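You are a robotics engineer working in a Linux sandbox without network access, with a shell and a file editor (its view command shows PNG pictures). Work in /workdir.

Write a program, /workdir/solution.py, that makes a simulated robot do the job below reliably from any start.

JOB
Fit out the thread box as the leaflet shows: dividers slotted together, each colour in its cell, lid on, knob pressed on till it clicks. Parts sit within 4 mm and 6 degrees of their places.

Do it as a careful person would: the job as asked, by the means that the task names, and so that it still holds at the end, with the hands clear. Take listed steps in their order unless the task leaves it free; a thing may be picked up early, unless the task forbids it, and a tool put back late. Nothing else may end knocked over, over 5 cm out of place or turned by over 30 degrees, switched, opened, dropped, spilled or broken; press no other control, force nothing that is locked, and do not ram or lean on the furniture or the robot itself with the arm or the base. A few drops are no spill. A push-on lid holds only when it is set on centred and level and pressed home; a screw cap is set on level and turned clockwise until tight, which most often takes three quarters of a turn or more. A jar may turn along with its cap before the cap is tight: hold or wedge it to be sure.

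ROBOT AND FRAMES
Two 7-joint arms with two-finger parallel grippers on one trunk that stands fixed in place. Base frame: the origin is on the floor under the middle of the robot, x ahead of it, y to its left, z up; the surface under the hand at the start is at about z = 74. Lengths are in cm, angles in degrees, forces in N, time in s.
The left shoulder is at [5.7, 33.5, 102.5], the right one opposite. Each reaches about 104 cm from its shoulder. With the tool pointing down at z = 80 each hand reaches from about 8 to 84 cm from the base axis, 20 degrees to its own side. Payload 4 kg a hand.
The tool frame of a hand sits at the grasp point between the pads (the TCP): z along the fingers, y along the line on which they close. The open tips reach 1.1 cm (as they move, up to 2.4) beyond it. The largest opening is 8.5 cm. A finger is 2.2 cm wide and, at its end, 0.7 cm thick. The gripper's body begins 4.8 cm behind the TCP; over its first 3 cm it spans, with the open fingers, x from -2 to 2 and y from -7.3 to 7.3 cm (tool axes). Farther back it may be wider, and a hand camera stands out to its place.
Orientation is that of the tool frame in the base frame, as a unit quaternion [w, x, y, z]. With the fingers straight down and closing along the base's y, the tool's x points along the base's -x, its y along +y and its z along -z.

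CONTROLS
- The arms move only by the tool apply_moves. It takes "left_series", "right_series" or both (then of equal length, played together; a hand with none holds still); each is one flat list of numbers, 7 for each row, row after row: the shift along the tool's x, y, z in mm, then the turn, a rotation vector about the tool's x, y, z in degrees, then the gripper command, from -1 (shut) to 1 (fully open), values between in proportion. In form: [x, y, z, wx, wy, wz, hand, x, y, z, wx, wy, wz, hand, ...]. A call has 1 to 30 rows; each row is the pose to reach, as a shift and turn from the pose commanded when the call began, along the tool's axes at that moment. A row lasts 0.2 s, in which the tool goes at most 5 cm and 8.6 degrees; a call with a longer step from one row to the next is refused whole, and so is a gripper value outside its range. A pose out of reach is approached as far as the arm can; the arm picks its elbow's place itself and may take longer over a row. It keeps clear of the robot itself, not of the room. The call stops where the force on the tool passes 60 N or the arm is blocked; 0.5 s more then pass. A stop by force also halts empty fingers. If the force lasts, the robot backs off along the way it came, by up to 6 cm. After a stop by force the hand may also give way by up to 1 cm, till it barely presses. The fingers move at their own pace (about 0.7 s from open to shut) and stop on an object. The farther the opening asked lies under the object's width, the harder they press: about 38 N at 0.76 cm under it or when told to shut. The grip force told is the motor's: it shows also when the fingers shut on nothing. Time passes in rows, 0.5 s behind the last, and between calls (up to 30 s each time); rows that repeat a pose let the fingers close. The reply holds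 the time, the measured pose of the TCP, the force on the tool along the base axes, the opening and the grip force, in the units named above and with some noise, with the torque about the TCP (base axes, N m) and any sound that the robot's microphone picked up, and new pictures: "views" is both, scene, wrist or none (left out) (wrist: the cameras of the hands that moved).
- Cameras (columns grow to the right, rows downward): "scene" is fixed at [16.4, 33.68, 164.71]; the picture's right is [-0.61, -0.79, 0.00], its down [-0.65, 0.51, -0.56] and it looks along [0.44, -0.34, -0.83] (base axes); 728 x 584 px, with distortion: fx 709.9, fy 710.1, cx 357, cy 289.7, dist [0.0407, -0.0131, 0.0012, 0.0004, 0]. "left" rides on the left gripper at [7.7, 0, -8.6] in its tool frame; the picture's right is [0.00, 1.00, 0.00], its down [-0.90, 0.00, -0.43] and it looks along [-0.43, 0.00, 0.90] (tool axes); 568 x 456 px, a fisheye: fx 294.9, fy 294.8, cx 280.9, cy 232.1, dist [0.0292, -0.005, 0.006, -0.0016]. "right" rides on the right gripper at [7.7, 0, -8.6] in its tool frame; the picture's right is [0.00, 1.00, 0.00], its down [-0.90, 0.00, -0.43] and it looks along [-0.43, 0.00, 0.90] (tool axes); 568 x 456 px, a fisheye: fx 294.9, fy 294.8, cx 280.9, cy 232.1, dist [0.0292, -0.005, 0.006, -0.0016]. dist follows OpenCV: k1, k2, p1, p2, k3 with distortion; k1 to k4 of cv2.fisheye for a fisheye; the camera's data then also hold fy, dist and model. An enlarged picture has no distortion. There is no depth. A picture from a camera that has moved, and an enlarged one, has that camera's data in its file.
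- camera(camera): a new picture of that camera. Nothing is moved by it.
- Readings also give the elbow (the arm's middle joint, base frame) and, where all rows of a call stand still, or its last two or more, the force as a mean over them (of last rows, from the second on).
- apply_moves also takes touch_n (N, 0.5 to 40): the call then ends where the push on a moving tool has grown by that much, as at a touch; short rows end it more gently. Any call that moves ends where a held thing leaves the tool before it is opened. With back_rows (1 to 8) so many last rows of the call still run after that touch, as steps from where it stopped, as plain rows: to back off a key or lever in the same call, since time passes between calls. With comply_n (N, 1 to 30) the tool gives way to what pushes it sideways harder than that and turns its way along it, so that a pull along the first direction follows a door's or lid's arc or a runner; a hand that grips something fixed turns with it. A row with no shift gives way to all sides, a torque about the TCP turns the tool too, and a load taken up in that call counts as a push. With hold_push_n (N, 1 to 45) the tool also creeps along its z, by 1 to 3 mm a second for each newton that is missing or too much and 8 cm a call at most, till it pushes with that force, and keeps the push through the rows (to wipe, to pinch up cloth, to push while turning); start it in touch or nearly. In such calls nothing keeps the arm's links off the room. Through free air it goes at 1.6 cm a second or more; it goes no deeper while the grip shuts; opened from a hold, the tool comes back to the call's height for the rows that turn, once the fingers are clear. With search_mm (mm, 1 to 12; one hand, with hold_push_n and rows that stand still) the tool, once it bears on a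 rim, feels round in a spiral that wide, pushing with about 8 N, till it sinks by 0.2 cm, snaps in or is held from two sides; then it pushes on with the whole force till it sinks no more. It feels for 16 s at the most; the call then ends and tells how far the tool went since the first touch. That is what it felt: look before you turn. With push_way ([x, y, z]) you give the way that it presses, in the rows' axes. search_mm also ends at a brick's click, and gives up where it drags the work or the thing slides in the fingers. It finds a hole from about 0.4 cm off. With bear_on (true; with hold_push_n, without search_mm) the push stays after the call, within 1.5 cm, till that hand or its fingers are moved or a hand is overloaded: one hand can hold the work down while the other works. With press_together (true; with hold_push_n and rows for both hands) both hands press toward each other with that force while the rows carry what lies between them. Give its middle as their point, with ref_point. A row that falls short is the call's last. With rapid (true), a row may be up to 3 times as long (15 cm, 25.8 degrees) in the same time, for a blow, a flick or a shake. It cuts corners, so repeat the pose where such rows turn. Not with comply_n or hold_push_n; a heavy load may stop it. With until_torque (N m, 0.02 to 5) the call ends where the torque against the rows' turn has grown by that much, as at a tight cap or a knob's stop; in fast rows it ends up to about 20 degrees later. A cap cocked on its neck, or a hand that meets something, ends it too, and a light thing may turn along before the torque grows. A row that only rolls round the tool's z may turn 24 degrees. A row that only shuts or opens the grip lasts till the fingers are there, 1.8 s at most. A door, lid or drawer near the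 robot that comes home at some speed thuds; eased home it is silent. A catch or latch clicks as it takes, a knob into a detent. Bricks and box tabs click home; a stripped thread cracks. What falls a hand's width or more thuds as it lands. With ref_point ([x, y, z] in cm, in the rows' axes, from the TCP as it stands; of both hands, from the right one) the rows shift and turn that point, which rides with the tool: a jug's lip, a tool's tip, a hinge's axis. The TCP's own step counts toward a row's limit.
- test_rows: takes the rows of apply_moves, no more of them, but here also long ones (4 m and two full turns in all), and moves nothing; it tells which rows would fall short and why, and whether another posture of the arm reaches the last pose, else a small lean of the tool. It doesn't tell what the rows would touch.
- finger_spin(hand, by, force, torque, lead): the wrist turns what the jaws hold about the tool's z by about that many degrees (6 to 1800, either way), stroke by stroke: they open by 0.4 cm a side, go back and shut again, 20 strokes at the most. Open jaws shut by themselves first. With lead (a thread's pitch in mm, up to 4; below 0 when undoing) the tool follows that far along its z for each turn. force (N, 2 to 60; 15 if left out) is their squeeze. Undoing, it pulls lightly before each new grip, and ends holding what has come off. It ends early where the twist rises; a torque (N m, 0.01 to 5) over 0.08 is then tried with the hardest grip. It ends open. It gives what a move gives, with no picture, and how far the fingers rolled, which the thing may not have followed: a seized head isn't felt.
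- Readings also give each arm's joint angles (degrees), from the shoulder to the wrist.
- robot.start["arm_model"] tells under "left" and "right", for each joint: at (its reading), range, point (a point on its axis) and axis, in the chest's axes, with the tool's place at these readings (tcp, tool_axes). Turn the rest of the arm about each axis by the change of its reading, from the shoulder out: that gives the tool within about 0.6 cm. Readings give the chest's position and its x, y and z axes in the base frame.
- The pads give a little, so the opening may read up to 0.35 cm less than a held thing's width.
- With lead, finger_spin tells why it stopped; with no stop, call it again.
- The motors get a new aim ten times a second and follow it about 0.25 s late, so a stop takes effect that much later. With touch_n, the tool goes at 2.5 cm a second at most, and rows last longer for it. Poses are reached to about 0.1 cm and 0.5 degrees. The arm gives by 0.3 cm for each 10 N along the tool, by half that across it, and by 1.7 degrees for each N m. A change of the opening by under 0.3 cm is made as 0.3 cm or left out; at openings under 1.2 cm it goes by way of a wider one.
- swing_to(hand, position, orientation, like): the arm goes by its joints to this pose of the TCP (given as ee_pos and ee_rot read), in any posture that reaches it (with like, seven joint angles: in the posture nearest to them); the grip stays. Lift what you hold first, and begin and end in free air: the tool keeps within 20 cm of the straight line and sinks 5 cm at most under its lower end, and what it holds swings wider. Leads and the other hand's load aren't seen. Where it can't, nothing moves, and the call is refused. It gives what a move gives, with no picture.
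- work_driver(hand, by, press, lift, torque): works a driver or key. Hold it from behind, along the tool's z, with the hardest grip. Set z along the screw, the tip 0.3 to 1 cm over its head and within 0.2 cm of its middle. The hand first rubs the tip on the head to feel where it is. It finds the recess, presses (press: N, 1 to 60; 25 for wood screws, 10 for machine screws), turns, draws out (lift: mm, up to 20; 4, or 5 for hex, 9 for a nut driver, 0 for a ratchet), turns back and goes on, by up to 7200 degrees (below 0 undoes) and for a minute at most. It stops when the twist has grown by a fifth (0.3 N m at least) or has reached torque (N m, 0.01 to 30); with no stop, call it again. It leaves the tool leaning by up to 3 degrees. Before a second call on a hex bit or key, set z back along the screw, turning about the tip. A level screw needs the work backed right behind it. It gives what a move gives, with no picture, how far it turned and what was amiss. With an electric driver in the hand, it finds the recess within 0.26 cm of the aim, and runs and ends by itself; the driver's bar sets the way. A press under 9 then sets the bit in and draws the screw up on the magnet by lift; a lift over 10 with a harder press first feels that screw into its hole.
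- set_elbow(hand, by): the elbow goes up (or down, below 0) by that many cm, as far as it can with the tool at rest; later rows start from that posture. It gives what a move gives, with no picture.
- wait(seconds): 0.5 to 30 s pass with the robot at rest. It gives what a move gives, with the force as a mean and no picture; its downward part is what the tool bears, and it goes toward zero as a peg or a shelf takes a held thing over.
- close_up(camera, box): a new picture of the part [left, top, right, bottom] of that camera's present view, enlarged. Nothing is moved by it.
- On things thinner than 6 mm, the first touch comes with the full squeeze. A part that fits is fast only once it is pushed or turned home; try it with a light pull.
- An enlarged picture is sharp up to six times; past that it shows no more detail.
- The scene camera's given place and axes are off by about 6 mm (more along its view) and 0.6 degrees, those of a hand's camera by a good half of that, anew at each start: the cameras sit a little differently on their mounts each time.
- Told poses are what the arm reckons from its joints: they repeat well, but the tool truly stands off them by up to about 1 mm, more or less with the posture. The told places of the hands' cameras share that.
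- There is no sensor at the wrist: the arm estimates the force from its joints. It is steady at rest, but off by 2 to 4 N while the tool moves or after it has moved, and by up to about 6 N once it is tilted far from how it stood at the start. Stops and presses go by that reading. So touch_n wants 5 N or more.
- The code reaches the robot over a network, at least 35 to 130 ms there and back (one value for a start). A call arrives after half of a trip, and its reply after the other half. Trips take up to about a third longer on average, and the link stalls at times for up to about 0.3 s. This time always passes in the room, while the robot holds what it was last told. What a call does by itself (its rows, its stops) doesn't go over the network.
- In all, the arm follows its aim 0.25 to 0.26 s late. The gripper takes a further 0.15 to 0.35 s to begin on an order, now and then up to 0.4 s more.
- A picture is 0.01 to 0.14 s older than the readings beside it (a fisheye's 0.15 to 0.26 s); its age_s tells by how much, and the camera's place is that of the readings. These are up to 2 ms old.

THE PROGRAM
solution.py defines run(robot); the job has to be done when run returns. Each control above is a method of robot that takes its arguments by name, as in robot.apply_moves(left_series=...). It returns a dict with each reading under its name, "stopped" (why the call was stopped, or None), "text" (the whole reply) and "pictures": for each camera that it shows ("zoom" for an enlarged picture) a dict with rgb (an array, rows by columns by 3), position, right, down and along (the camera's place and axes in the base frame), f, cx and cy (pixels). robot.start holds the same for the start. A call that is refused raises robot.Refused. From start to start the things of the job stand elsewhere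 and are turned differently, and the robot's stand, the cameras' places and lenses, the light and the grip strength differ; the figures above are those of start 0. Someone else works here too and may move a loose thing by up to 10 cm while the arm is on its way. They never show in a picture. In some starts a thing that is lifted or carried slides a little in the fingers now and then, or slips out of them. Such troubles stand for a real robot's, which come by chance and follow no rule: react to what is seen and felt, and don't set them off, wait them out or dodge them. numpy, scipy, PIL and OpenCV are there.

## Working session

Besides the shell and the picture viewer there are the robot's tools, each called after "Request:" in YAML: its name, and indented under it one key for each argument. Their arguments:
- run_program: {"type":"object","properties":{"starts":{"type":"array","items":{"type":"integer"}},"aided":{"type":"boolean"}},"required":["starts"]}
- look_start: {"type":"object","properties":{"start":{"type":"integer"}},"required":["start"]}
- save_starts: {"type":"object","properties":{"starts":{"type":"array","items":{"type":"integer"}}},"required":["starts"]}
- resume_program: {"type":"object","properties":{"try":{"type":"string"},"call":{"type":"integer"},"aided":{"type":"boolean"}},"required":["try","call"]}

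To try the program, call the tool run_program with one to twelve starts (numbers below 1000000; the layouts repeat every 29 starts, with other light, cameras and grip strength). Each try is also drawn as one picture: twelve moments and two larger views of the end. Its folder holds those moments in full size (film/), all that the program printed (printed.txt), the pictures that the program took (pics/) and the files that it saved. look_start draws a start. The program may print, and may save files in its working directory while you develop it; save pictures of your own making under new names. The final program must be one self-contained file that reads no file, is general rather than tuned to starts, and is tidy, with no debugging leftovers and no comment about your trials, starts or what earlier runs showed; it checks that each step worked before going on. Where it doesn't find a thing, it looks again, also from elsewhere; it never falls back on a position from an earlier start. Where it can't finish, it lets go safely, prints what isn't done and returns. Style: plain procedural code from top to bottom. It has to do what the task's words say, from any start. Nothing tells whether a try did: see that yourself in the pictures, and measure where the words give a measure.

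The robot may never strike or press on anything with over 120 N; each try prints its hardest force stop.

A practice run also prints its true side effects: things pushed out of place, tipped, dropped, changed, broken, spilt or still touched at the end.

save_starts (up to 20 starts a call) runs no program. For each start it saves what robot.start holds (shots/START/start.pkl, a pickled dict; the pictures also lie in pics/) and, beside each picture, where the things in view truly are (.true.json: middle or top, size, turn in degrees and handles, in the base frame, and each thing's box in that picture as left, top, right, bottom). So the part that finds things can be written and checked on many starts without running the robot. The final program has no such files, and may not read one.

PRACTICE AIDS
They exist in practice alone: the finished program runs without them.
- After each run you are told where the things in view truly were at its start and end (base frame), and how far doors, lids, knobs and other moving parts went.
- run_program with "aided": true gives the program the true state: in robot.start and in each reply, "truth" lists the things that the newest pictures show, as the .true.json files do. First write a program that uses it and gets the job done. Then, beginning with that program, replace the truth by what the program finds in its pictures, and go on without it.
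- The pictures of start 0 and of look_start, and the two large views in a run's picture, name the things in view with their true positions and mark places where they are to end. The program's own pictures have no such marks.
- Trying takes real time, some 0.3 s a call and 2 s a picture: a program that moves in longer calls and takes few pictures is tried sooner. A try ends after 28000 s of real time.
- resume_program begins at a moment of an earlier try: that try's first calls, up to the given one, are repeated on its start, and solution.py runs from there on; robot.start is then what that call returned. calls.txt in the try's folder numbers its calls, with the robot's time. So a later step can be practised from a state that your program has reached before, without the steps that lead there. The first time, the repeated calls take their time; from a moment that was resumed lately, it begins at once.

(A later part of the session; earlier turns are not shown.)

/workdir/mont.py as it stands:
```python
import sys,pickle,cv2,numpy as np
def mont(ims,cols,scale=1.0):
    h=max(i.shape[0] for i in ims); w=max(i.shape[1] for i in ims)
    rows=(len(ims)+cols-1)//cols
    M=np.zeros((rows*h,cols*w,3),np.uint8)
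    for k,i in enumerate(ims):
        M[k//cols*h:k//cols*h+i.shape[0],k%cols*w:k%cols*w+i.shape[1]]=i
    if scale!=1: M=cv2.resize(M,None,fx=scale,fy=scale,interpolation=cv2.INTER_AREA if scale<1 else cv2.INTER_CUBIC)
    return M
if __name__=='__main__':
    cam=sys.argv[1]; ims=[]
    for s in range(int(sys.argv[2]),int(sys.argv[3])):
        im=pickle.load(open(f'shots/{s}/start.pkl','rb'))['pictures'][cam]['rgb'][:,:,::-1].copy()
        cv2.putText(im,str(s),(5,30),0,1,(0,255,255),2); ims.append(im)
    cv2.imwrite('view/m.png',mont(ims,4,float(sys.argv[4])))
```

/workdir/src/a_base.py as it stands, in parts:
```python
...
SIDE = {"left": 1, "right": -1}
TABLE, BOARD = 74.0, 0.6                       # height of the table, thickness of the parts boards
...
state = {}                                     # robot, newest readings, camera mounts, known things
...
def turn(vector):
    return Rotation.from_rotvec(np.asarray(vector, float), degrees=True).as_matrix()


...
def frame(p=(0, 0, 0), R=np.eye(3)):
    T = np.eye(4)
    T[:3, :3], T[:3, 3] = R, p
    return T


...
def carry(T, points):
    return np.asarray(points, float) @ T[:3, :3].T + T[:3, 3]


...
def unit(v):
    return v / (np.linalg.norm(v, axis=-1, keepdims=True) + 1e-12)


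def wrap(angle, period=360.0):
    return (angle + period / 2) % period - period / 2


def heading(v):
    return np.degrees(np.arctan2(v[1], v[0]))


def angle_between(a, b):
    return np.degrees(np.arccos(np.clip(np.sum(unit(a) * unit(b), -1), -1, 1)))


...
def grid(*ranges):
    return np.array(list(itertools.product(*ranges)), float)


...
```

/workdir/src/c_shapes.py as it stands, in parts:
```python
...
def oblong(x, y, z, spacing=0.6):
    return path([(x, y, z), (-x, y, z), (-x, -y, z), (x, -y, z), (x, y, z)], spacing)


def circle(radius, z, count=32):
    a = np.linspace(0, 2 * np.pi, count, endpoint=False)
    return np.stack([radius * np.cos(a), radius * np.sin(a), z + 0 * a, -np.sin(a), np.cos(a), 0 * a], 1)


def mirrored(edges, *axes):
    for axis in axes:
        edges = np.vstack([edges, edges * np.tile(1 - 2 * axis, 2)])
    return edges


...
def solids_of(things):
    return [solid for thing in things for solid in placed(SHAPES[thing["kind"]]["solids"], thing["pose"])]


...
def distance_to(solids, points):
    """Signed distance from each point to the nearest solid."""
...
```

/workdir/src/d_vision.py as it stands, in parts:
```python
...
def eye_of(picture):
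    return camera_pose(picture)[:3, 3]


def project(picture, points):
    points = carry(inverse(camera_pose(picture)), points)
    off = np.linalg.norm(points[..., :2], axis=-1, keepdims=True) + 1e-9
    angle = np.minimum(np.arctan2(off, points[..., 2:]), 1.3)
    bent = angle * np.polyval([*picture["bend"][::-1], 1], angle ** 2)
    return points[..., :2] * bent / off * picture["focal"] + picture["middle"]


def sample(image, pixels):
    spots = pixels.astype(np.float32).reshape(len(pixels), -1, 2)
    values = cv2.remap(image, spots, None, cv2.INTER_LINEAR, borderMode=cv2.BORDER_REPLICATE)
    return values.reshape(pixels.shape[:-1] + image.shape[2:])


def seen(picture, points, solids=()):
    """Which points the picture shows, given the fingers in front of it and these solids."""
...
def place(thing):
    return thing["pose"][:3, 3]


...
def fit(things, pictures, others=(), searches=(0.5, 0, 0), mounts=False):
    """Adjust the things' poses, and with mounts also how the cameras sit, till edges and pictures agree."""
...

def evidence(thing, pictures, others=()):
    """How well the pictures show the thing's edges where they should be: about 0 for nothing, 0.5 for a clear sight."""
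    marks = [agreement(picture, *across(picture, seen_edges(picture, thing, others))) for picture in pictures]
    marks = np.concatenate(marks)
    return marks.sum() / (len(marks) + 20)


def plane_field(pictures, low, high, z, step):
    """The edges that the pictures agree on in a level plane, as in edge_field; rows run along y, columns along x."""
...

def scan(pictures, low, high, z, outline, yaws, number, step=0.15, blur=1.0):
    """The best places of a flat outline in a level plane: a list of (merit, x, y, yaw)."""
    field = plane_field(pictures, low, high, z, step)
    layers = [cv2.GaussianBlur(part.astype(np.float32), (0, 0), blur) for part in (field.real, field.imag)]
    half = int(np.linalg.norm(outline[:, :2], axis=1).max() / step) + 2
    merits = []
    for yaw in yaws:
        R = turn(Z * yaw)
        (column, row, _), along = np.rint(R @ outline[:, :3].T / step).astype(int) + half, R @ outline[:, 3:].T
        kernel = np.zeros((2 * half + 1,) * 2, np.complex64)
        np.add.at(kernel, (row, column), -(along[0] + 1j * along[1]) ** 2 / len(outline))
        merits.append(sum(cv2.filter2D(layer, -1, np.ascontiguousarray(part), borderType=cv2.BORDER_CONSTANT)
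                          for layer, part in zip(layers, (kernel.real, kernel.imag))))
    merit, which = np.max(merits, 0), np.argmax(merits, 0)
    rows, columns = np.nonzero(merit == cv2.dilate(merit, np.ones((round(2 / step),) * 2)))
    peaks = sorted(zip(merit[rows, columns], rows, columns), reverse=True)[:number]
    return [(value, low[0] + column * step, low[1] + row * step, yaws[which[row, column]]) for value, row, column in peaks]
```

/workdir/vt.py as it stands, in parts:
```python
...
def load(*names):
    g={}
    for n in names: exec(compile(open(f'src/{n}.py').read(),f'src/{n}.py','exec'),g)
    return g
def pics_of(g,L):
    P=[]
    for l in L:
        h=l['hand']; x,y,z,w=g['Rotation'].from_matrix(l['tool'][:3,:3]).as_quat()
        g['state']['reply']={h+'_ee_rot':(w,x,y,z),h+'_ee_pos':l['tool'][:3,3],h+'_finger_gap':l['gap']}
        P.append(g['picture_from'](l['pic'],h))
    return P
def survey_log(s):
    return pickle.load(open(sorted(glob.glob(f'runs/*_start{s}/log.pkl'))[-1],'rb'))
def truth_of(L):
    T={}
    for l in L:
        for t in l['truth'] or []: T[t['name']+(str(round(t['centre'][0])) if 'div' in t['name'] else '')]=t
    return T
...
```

View /workdir/view/m.png

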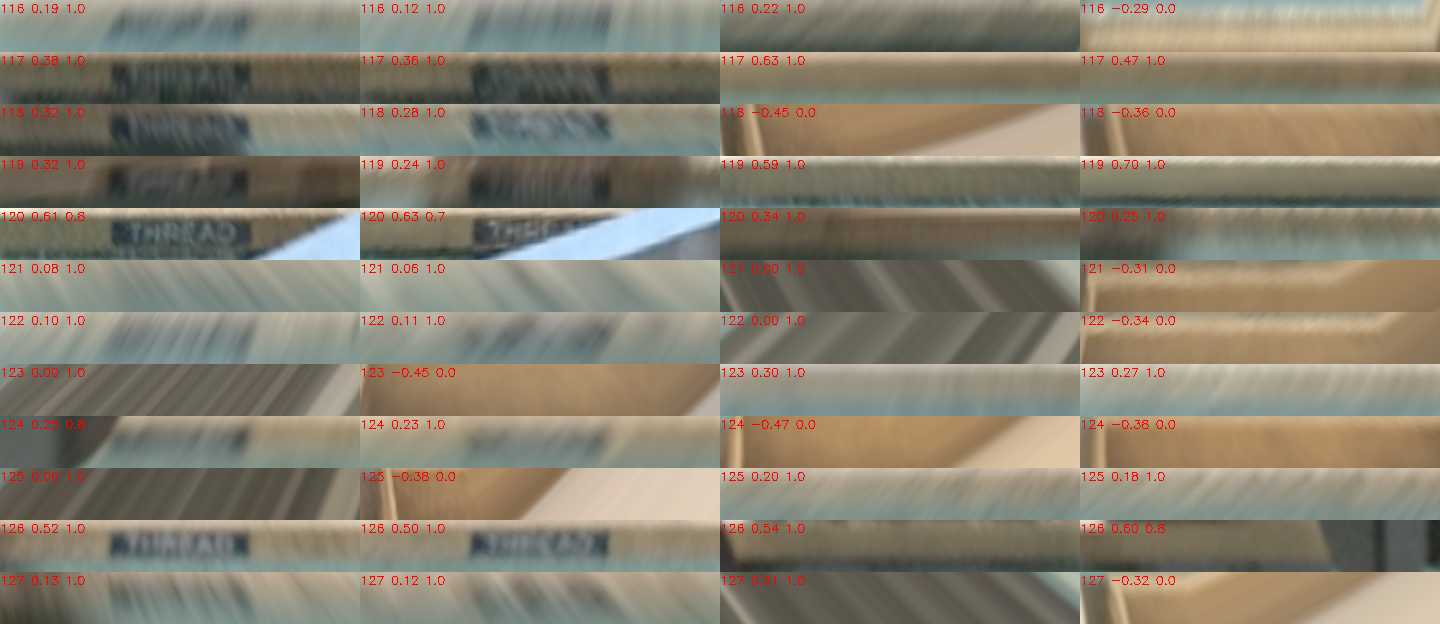

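```bash
cd /workdir; python - <<'EOF'
s=open('src/d_vision.py').read()
s=s.replace('''def scan(pictures, low, high, z, outline, yaws, number, step=0.15, blur=1.0):
    """The best places of a flat outline in a level plane: a list of (merit, x, y, yaw)."""''','''def scan(pictures, low, high, z, outline, yaws, step=0.15, blur=1.0):
    """Where a flat outline shows in a level plane: a list of (x, y, yaw), the best first."""''')
s=s.replace('''    rows, columns = np.nonzero(merit == cv2.dilate(merit, np.ones((round(2 / step),) * 2)))
    peaks = sorted(zip(merit[rows, columns], rows, columns), reverse=True)[:number]
    return [(value, low[0] + column * step, low[1] + row * step, yaws[which[row, column]]) for value, row, column in peaks]
''','''    rows, columns = np.nonzero((merit == cv2.dilate(merit, np.ones((round(2 / step),) * 2))) & (merit > 0.07))
    peaks = sorted(zip(-merit[rows, columns], rows, columns))
    return [(low[0] + column * step, low[1] + row * step, yaws[which[row, column]]) for _, row, column in peaks]
''')
open('src/d_vision.py','w').write(s)
EOF
cat > src/e_find.py <<'EOF'


# ---------------------------------------------------------------- telling things by their colour
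# A tint is (log red/green, log blue/green, log brightness), taken relative to the wood of the box's floor.

THREAD = {"red": (0.89, 0.17, -0.6), "orange": (0.45, -0.51, -0.3), "yellow": (0.05, -0.92, -0.2),
          "green": (-0.88, -0.31, -0.6), "blue": (-0.71, 0.84, -0.5), "purple": (0.32, 1.07, -0.5),
          "pink": (0.35, 0.5, 0.0), "white": (-0.12, 0.21, 0.2), "black": (-0.16, 0.34, -1.1)}
TINT = {"box": (0.2, -0.3), "lid": (-0.4, 0.46), "knob": (0.22, -0.22)}


def tints(picture, points):
    red, green, blue = np.log(sample(picture["rgb"], project(picture, points)) + 4).T
    return np.stack([red - green, blue - green, (red + green + blue) / 3], 1) - state["wood"][picture["hand"]]


def patch_tint(picture, thing, points, normals, others):
    """The tint of a patch of the thing's surface, as far as it faces the camera; NaN where it doesn't show."""
    points, normals = carry(thing["pose"], points), normals @ thing["pose"][:3, :3].T
    facing = np.sum(unit(eye_of(picture) - points) * normals, 1)
    points = points[(facing > 0.35) & (facing + normals[:, 2] > 0.4 + 0.9 * (normals[:, 2].max() > 0.5))]
    if len(points):
        points = points[seen(picture, points, solids_of([thing] + [other for other in others if other is not thing]))]
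    return np.median(tints(picture, points), 0) if len(points) > 2 else np.full(3, np.nan)


def round_patch(ends, sides):
    """Points and normals on a round thing: rings on its ends as (radius, z), and bands round it as (radius, z)."""
    rings = [(circle(radius, z, 16), Z * np.sign(z)) for radius, z in ends] + [(circle(radius, z, 24), None) for radius, z in sides]
    normals = [np.cross(ring[:, 3:], Z) if normal is None else np.tile(normal, (len(ring), 1)) for ring, normal in rings]
    return np.vstack([ring[:, :3] for ring, _ in rings]), np.vstack(normals)


def tint_of(thing, pictures, others):
    """A thing's tint over all pictures; a reel's brightness is counted against its own wooden rim."""
    if thing["kind"] == "reel":
        patches = [round_patch([(0.8, 2.9), (0.8, -2.9)], [(1.6, z) for z in (-1.5, -0.5, 0.5, 1.5)]),
                   round_patch([(1.58, 2.9), (1.58, -2.9)], [(1.75, 2.73), (1.75, -2.73)])]
    elif thing["kind"] == "knob":
        patches = [round_patch([(0.8, 1.03), (0.95, -0.12), (0.45, -1.1)], [(1.14, 0.3), (1.14, 0.6)])]
    else:
        band = oblong(7.9, 7.9, 4.5) if thing["kind"] == "box" else oblong(8.3, 8.3, 6.45)
        patches = [(band[:, :3], np.cross(Z, band[:, 3:]) if thing["kind"] == "box" else np.tile(Z, (len(band), 1)))]
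    found = np.array([[patch_tint(picture, thing, *patch, others) for patch in patches] for picture in pictures])
    found = found[:, 0] - found[:, -1] * [0, 0, 1]
    found = found[np.isfinite(found).all(1)]
    return np.median(found, 0) if len(found) else np.full(3, 9.0)


def tint_misfit(name, tint):
    if name in THREAD:
        return np.linalg.norm((tint - THREAD[name]) * [1, 1, 0.35])
    return 2 * np.linalg.norm(tint[:2] - TINT[name])


def learn_wood(pictures):
    """Take the box's floor as the reference for each camera's colours."""
    box = state["things"]["box"]
    floor = grid(range(-6, 7, 2), range(-6, 7, 2), [2])
    for hand in SIDE:
        found = np.array([patch_tint(picture, box, floor, np.tile(Z, (len(floor), 1)), []) for picture in pictures if picture["hand"] == hand])
        if np.isfinite(found).any():
            state["wood"][hand] = state["wood"][hand] + np.nanmedian(found, 0)


def label_marks(pictures, box):
    """For each good view of the box's front: how clearly a dark blue plate ends on both sides where the label would."""
    marks = []
    for picture in pictures:
        patches = [grid(side * np.array(xs), [-9.5], [0.7, 1, 1.3]) for side in (1, -1) for xs in ((2.5, 2.8, 3.1), (3.9, 4.2, 4.5))]
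        normals = np.tile(-Y, (9, 1))
        found = np.array([patch_tint(picture, box, patch, normals, state["things"].values()) for patch in patches])
        if np.isfinite(found).all():
            marks.append(((found[0::2] - found[1::2]) @ [-1, 1, -0.5]).min())
    return marks


def map_ground(pictures):
    """The height of the ground on a half-centimetre grid: the green table, or else a board."""
    xs, ys = (np.arange(a, b, 0.5) for a, b in zip(*AREA))
    points, votes = grid(xs, ys, [TABLE + BOARD / 2]), 0
    for picture in pictures:
        shown = seen(picture, points)
        reds = np.concatenate([tints(picture, part)[:, 0] for part in np.array_split(points, 4)])
        votes = votes + shown * np.where(reds < -0.25, 1, -0.7)
    table = cv2.erode((votes > 0).reshape(len(xs), len(ys)).astype(np.uint8), np.ones((3, 3)))
    state["ground"] = TABLE + BOARD * (1.0 - table)


def ground_at(points):
    row, column = np.clip(np.rint((points[:, :2] - AREA[0]) * 2), 0, np.array(state["ground"].shape) - 1).astype(int).T
    return state["ground"][row, column]


# ---------------------------------------------------------------- finding things

STANDING = np.array([0.5, 0.5, 0.02, 0.1, 0.1, 3])       # play of a thing that stands at a known height
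LOOSE = np.array([0.8, 0.8, 0.5, 8, 8, 8])               # play of one that may lie anyhow
AREA = (28, -62), (92, 62)
DIVIDERS = ["first lower divider", "second lower divider", "first upper divider", "second upper divider"]
NAMES = ["box", "lid", *THREAD, *DIVIDERS, "knob"]
CLEAR = {"box": 0.24, "lid": 0.3, "reel": 0.24, "divider": 0.22, "knob": 0.18}     # least evidence for a thing


def kind_of(name):
    return "reel" if name in THREAD else name.split()[-1]


def tipped(yaw, tilt):
    return turn(Z * yaw) @ turn(Y * tilt)


def tilt_of(thing):
    return angle_between(thing["pose"][:3, 2], Z)


def guesses(kind, lying, pictures, low, high, floor):
    """Rough poses in which a thing of this kind may stand, or lie, on a floor of that height within the bounds."""
    def peaks(z, outline, yaws, number, **options):
        found = scan(pictures, low, high, floor + z, outline, yaws, **options)
        solids = solids_of(state["things"].values())
        return [peak for peak in found[:80] if not solids or distance_to(solids, np.array([[*peak[:2], floor + z - 0.3]]))[0] > 0.6][:number]

    if kind in ("box", "lid"):
        z, inner, outer = (5.6, 7.9, 8.3) if kind == "box" else (6.4, 7.6, 9)
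        rim = np.vstack([oblong(inner, inner, 0, 0.3), oblong(outer, outer, 0, 0.3)])
        return [frame((x, y, floor), tipped(yaw + quarter, 0)) for x, y, yaw in peaks(z, rim, range(0, 90, 2), 2, step=0.25)
                for quarter in ((0, 90) if kind == "box" else (0,))]
    if kind == "divider" and lying:
        return [frame((x, y, floor + 0.2), turn(Z * (yaw + half)) @ turn(X * 90))
                for x, y, yaw in peaks(0.4, oblong(7.8, 1.8, 0, 0.15), range(0, 180, 2), 4) for half in (0, 180)]
    if kind == "divider":
        return [frame((x, y, floor + 1.8), tipped(yaw, flip))
                for x, y, yaw in peaks(3.6, oblong(7.8, 0.2, 0, 0.15), np.arange(0, 180, 1.5), 14) for flip in (0, 180)]
    if kind == "reel" and lying:
        return [frame((x, y, floor + z), tipped(yaw, tilt))
                for x, y, yaw in peaks(2, oblong(2.7, 1.7, 0, 0.2), range(0, 180, 10), 8, step=0.2, blur=1.3)
                for z, tilt in ((1.75, 90), (3.2, 45), (3.2, 135))]
    if kind == "reel":
        end = np.vstack([circle(1.42, 0, 48), circle(1.75, 0, 24)])
        return [frame((x, y, floor + 2.9)) for x, y, _ in peaks(5.8, end, [0], 11, step=0.12)]
    attitudes = [(0, 180)] + [(yaw, tilt) for yaw in range(0, 360, 45) for tilt in (60, 90)] if lying else [(0, 0)]
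    return [frame((x, y, floor + 1.1), tipped(*attitude))
            for x, y, _ in peaks(1.4, circle(1.22, 0, 40), [0], 3 if lying else 6, step=0.12) for attitude in attitudes]


def rest_on_floor(thing, floors):
    """Put a thing that stands on one of the floors exactly there, and narrow its play."""
    half = {"reel": 2.9, "divider": 1.8, "knob": 1.1}.get(thing["kind"], 0)
    floor = min(floors, key=lambda height: abs(place(thing)[2] - half - height))
    tilt, axis = tilt_of(thing), thing["pose"][:3, 2]
    if min(tilt, 180 - tilt) < (12 if thing["kind"] == "knob" else 5) and abs(place(thing)[2] - half - floor) < 0.3 and thing["kind"] != "lid":
        flip = 180 * (tilt > 90 and thing["kind"] != "reel")
        thing["pose"] = frame((*place(thing)[:2], floor + half), turn(Z * heading(thing["pose"][:3, 0])) @ turn(X * flip))
        thing["play"] = STANDING


def candidates(kind, lying, pictures, low, high, floors):
    """Things of this kind that the pictures show besides the known ones, the clearest first."""
    known, found = list(state["things"].values()), []
    play = STANDING if kind == "box" else LOOSE if lying else LOOSE * [1, 1, 1, 0.2, 0.2, 0.4]
    for floor in floors:
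        for pose in guesses(kind, lying, pictures, low, high, floor):
            thing = dict(kind=kind, pose=pose, play=play)
            fit([thing], pictures, known, searches=(1, 0.5, 0.3, 0, 0) if lying else (0.6, 0.3, 0))
            rest_on_floor(thing, floors)
            fit([thing], pictures, known, searches=(0,))
            thing["evidence"] = evidence(thing, pictures, known)
            if thing["evidence"] > CLEAR[kind] and place(thing)[2] > TABLE - 0.3:
                found.append(thing)
    return sorted(found, key=lambda thing: -thing["evidence"])


def overlap(thing, others):
    reach = {"reel": 1.5 * Z, "divider": 6 * X, "knob": 0.4 * Z}.get(thing["kind"], 8.1 * X + 4 * Z)
    core = carry(thing["pose"], [reach, 0 * reach, -reach] if thing["kind"] not in ("box", "lid") else [reach])
    return bool(others) and distance_to(solids_of(others), core).min() < (0.1 if thing["kind"] == "divider" else 0.4)


def misfit(name, thing, pictures):
    if thing["kind"] == "divider":
        return 0.0 if (tilt_of(thing) < 90) == ("lower" in name) else 0.3
    if "tint" not in thing:
        thing["tint"] = tint_of(thing, pictures, state["things"].values())
    return tint_misfit(name, thing["tint"])


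def search(names, pictures, low, high, floors):
    """Look for the named things that are not known yet, and note those that are found."""
    things = state["things"]
    for kind, lying in itertools.product(dict.fromkeys(map(kind_of, names)), (False, True)):
        wanted = [name for name in names if name not in things and kind_of(name) == kind]
        if not wanted or (lying and kind in ("box", "lid")):
            continue
        found = []
        for thing in candidates(kind, lying, pictures, low, high, floors[:1] if kind == "box" else floors):
            if not overlap(thing, found + list(things.values())) and min(misfit(name, thing, pictures) for name in wanted) < 0.5:
                found.append(thing)
        costs = np.array([[misfit(name, thing, pictures) - 2 * thing["evidence"] for thing in found] for name in wanted])
        for row, column in zip(*linear_sum_assignment(costs)):
            if misfit(wanted[row], found[column], pictures) < 0.5:
                things[wanted[row]] = found[column]


def take_stock(pictures):
    """From the first survey: how the cameras sit, the colours, the ground, and where everything is."""
    things, floors = state["things"], (TABLE, TABLE + BOARD)
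    boxes = [dict(kind="box", pose=pose, play=STANDING) for pose in guesses("box", False, pictures, *AREA, TABLE)[::2]]
    if not boxes:
        return
    fit([min(boxes, key=lambda box: misfit("box", box, pictures) > 0.6)], pictures, searches=(0.9, 0.5, 0.3, 0), mounts=True)
    search(["box"], pictures, *AREA, floors)
    if "box" in things:
        learn_wood(pictures)
    search(["lid", *THREAD], pictures, *AREA, floors)
    for _ in range(2):
        fit(list(things.values()), pictures, searches=(0.3, 0, 0), mounts=True)
        for thing in things.values():
            rest_on_floor(thing, floors)
    search(NAMES, pictures, *AREA, floors)
    map_ground(pictures)
EOF
cat > v7.py <<'EOF'
from vt import *
g=load('a_base','b_motion','c_shapes','d_vision','e_find'); globals().update(g)
np.set_printoptions(precision=2,suppress=True,linewidth=200)
ims=[]; CAL={}
for s in map(int,sys.argv[1:]):
    L=survey_log(s); T=truth_of(L); state.update(mount={h:np.eye(4) for h in SIDE},wood={h:np.array([.12,-.19,0]) for h in SIDE},things={}); t0=time.time(); P=pics_of(g,L)
    take_stock(P); th=state['things']; out=[]; worst=0; emin={}
    for n in NAMES:
        if n not in th: out.append(f'MISSING {n}'); continue
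        t=th[n]; k=t['kind']; c=carry(t['pose'],(0,0,{'box':2.8,'lid':3.6}.get(k,0)))
        C=[v for m,v in T.items() if (n+' reel'==m if k=='reel' else k in m and not(k=='lid' and 'knob' in m))]; v=min(C,key=lambda v:np.linalg.norm(c-v['centre'])); d=c-v['centre']
        ti=tilt_of(t); dt=abs(ti-v['tilt']) if k!='reel' else abs(min(ti,180-ti)-min(v['tilt'],180-v['tilt']))
        emin[k]=min(emin.get(k,9),round(float(t['evidence']),2)); mf=misfit(n,t,P)
        if abs(d).max()>.16 or dt>4 or mf>.3: out.append(f'{n} {d} t{ti:.0f}/{v["tilt"]} m{mf:.2f}'+(f' {t["tint"]}' if mf>.3 and k!='divider' else ''))
    b=th['box']; b2=dict(b,pose=b['pose']@frame(R=turn(Z*180)))
    if abs(wrap(heading(b['pose'][:3,0])-T['thread box']['yaw']))>90: b,b2=b2,b
    print(s,round(time.time()-t0),emin,'label',np.array(label_marks(P,b)),np.array(label_marks(P,b2)),'; '.join(out))
    ims.append(cv2.cvtColor(((state['ground'][::-1,::-1]-74)*400).astype(np.uint8),8)); CAL[s]=dict(state,reply=None)
cv2.imwrite('view/m.png',mont(ims,4,1.3)); pickle.dump(CAL,open(f'cal_{sys.argv[1]}.pkl','wb'))
EOF
(python v7.py $(seq 116 121) > /tmp/o1 2>&1 &) ; python v7.py $(seq 122 127) > /tmp/o2 2>&1; sleep 8; cat /tmp/o1 /tmp/o2
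```

```text
122 33 {'box': 0.43, 'lid': 0.56, 'reel': 0.37, 'divider': 0.3, 'knob': 0.4} label [] [] green [-0.1  -0.02  0.17] t90/90 m0.10; second upper divider [-0.02  0.04 -0.  ] t180/0 m0.00
123 26 {'box': 0.43, 'lid': 0.57, 'reel': 0.33, 'divider': 0.33, 'knob': 0.22} label [] [] knob [-0.08 -0.07 -0.  ] t0/60 m0.20
124 26 {'box': 0.43, 'lid': 0.58, 'reel': 0.3, 'divider': 0.23, 'knob': 0.36} label [] [] first lower divider [ -0.16 -17.87  -0.01] t0/0 m0.00; second lower divider [  2.94 -62.07  -2.21] t0/180 m0.00
125 33 {'box': 0.42, 'lid': 0.58, 'reel': 0.34, 'divider': 0.34, 'knob': 0.45} label [] [] second lower divider [ -0.65 -37.68  -0.82] t6/0 m0.00
126 25 {'box': 0.42, 'lid': 0.59, 'reel': 0.32, 'divider': 0.27, 'knob': 0.42} label [0.99 0.99] [-0.03 -0.03] second lower divider [ 0.47  0.23 -0.6 ] t0/180 m0.00; first upper divider [  1.55 -70.85   0.  ] t180/180 m0.00; second upper divider [  6.49 -62.25   0.73] t179/180 m0.00
127 27 {'box': 0.41, 'lid': 0.59, 'reel': 0.37, 'divider': 0.31, 'knob': 0.42} label [] [] first lower divider [0.   0.12 0.31] t1/0 m0.00; second lower divider [  1.87 -61.08  -0.6 ] t0/180 m0.00; second upper divider [0.06 0.13 0.01] t180/0 m0.00
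```

```bash
cd /workdir; cat /tmp/o1; cp view/m.png view/a.png; cat > v8.py <<'EOF'
from vt import *
g=load('a_base','b_motion','c_shapes','d_vision','e_find'); globals().update(g)
np.set_printoptions(precision=2,suppress=True,linewidth=200)
CAL={**pickle.load(open('cal_116.pkl','rb')),**pickle.load(open('cal_122.pkl','rb'))}; ims=[]
for s in range(116,128):
    L=survey_log(s); T=truth_of(L); P=pics_of(g,L); state.update(CAL[s])
    D=[dict(kind='divider',pose=frame(t['centre'],tipped(t['yaw'],t['tilt']))) for n,t in T.items() if 'div' in n]
    c=place(D[0]); 
    if s in(124,125,126,127):
        F=plane_field(P,(c[0]-6,c[1]-14),(c[0]+18,c[1]+14),78.2,.15); ims.append(cv2.cvtColor(np.clip(128+F.real*220,0,255).astype(np.uint8),8))
    oth=[t for t in state['things'].values() if t['kind']!='divider']+D
    pts=mirrored(np.hstack([grid([.5,1.2,4,5,6,7],[.2],[0,.6,1.2]),np.tile(Y,(18,1))]),X,Y)
    tt=[np.nanmedian([patch_tint(p,d,pts[:,:3],pts[:,3:],oth) for p in P],0) for d in D]
    print(s,np.array(tt).ravel(),np.array([[evidence(dict(d,pose=d['pose']@frame(R=turn(X*f))),P,[o for o in oth if o is not d]) for f in(0,180)] for d in D]).ravel())
cv2.imwrite('view/b.png',mont(ims,4,2)); a=cv2.imread('view/a.png'); b=cv2.imread('view/b.png'); cv2.imwrite('view/m.png',mont([a,b],1))
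EOF
python v8.py 2>&1 | grep -v Warn
```

```text
116 26 {'box': 0.44, 'lid': 0.59, 'reel': 0.37, 'divider': 0.33, 'knob': 0.29} label [] [] knob [0.08 0.19 0.  ] t0/0 m0.09
117 34 {'box': 0.45, 'lid': 0.57, 'reel': 0.31, 'divider': 0.32, 'knob': 0.37} label [] [-0.03  0.   -0.  ] box [ 0.03 -0.06  0.  ] t0/0 m0.38 [ 0.3  -0.46  0.  ]; second lower divider [0.18 0.03 0.01] t0/0 m0.00; second upper divider [0.17 0.03 0.01] t180/180 m0.00
118 34 {'box': 0.43, 'lid': 0.5, 'reel': 0.34, 'divider': 0.35, 'knob': 0.39} label [] [] purple [-0.02 -0.28  0.04] t91/90 m0.07
119 32 {'box': 0.43, 'lid': 0.52, 'reel': 0.31, 'divider': 0.34, 'knob': 0.41} label [] [-0.02  0.01 -0.  ] box [0.17 0.02 0.  ] t0/0 m0.04; red [0.25 0.06 0.  ] t0/0 m0.04; orange [0.26 0.04 0.  ] t0/0 m0.03; yellow [ 0.27 -0.02  0.31] t2/0 m0.07; green [-0.07  0.06  0.6 ] t0/0 m0.04; blue [0.2  0.04 0.  ] t0/0 m0.04; pink [0.22 0.02 0.  ] t0/0 m0.06; white [0.21 0.04 0.  ] t0/0 m0.04; black [0.18 0.06 0.  ] t0/0 m0.06; first lower divider [ 0.23 -0.01  0.26] t2/0 m0.00; second lower divider [0.27 0.01 0.01] t0/0 m0.00; first upper divider [0.29 0.   0.01] t180/180 m0.00; second upper divider [0.29 0.06 0.02] t180/180 m0.00
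120 36 {'box': 0.44, 'lid': 0.6, 'reel': 0.33, 'divider': 0.34, 'knob': 0.45} label [] [] red [-0.    0.12 -0.24] t87/90 m0.09
121 30 {'box': 0.41, 'lid': 0.53, 'reel': 0.33, 'divider': 0.33, 'knob': 0.42} label [] [] green [-0.05 -0.04  0.23] t89/90 m0.11; second upper divider [ 0.07 -0.07  0.  ] t180/0 m0.00
  tt=[np.nanmedian([patch_tint(p,d,pts[:,:3],pts[:,3:],oth) for p in P],0) for d in D]
116 [-0.07  0.17 -0.26 -0.09  0.2  -0.51 -0.06  0.15 -1.05 -0.08  0.2  -0.6 ] [0.35 0.35 0.31 0.28 0.35 0.3  0.38 0.33]
117 [-0.05  0.14 -0.58 -0.07  0.16 -0.91 -0.04  0.12 -1.   -0.04  0.14 -0.77] [0.25 0.25 0.24 0.21 0.28 0.24 0.28 0.23]
118 [-0.11  0.21  0.23 -0.14  0.24 -0.03 -0.13  0.23 -0.21 -0.14  0.23 -0.17] [0.3  0.28 0.31 0.27 0.32 0.28 0.32 0.27]
119 [-0.07  0.18 -0.18 -0.1   0.21 -0.36 -0.02  0.14 -0.58 -0.01  0.12 -0.62] [0.21 0.19 0.24 0.21 0.2  0.18 0.22 0.18]
120 [  nan   nan   nan -0.09  0.2  -0.38 -0.08  0.2  -0.56 -0.07  0.2  -0.54] [0.34 0.33 0.33 0.32 0.33 0.28 0.29 0.26]
121 [-0.08  0.18 -0.38 -0.1   0.21 -0.56 -0.09  0.21 -0.71 -0.08  0.2  -0.65] [0.33 0.33 0.29 0.28 0.27 0.23 0.29 0.25]
122 [-0.04  0.11 -1.06 -0.1   0.2  -0.52 -0.09  0.17 -0.68 -0.1   0.21 -0.63] [0.33 0.32 0.28 0.29 0.3  0.26 0.38 0.33]
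123 [-0.08  0.18 -0.18 -0.1   0.19 -0.44 -0.06  0.15 -0.72 -0.07  0.2  -0.59] [0.26 0.26 0.25 0.23 0.29 0.24 0.31 0.25]
124 [-0.08  0.19 -0.33 -0.1   0.2  -0.49 -0.09  0.2  -0.73 -0.09  0.21 -0.64] [0.32 0.32 0.29 0.28 0.34 0.29 0.36 0.3 ]
125 [  nan   nan   nan -0.1   0.22 -0.33 -0.1   0.22 -0.45 -0.1   0.22 -0.48] [0.36 0.35 0.3  0.3  0.35 0.3  0.35 0.3 ]
126 [-0.07  0.19 -0.34 -0.1   0.21 -0.48 -0.07  0.2  -0.65 -0.07  0.2  -0.63] [0.32 0.32 0.26 0.26 0.25 0.23 0.27 0.23]
127 [-0.07  0.19 -0.28 -0.09  0.21 -0.44 -0.05  0.17 -0.74 -0.08  0.21 -0.63] [0.29 0.29 0.27 0.26 0.3  0.28 0.3  0.27]
```

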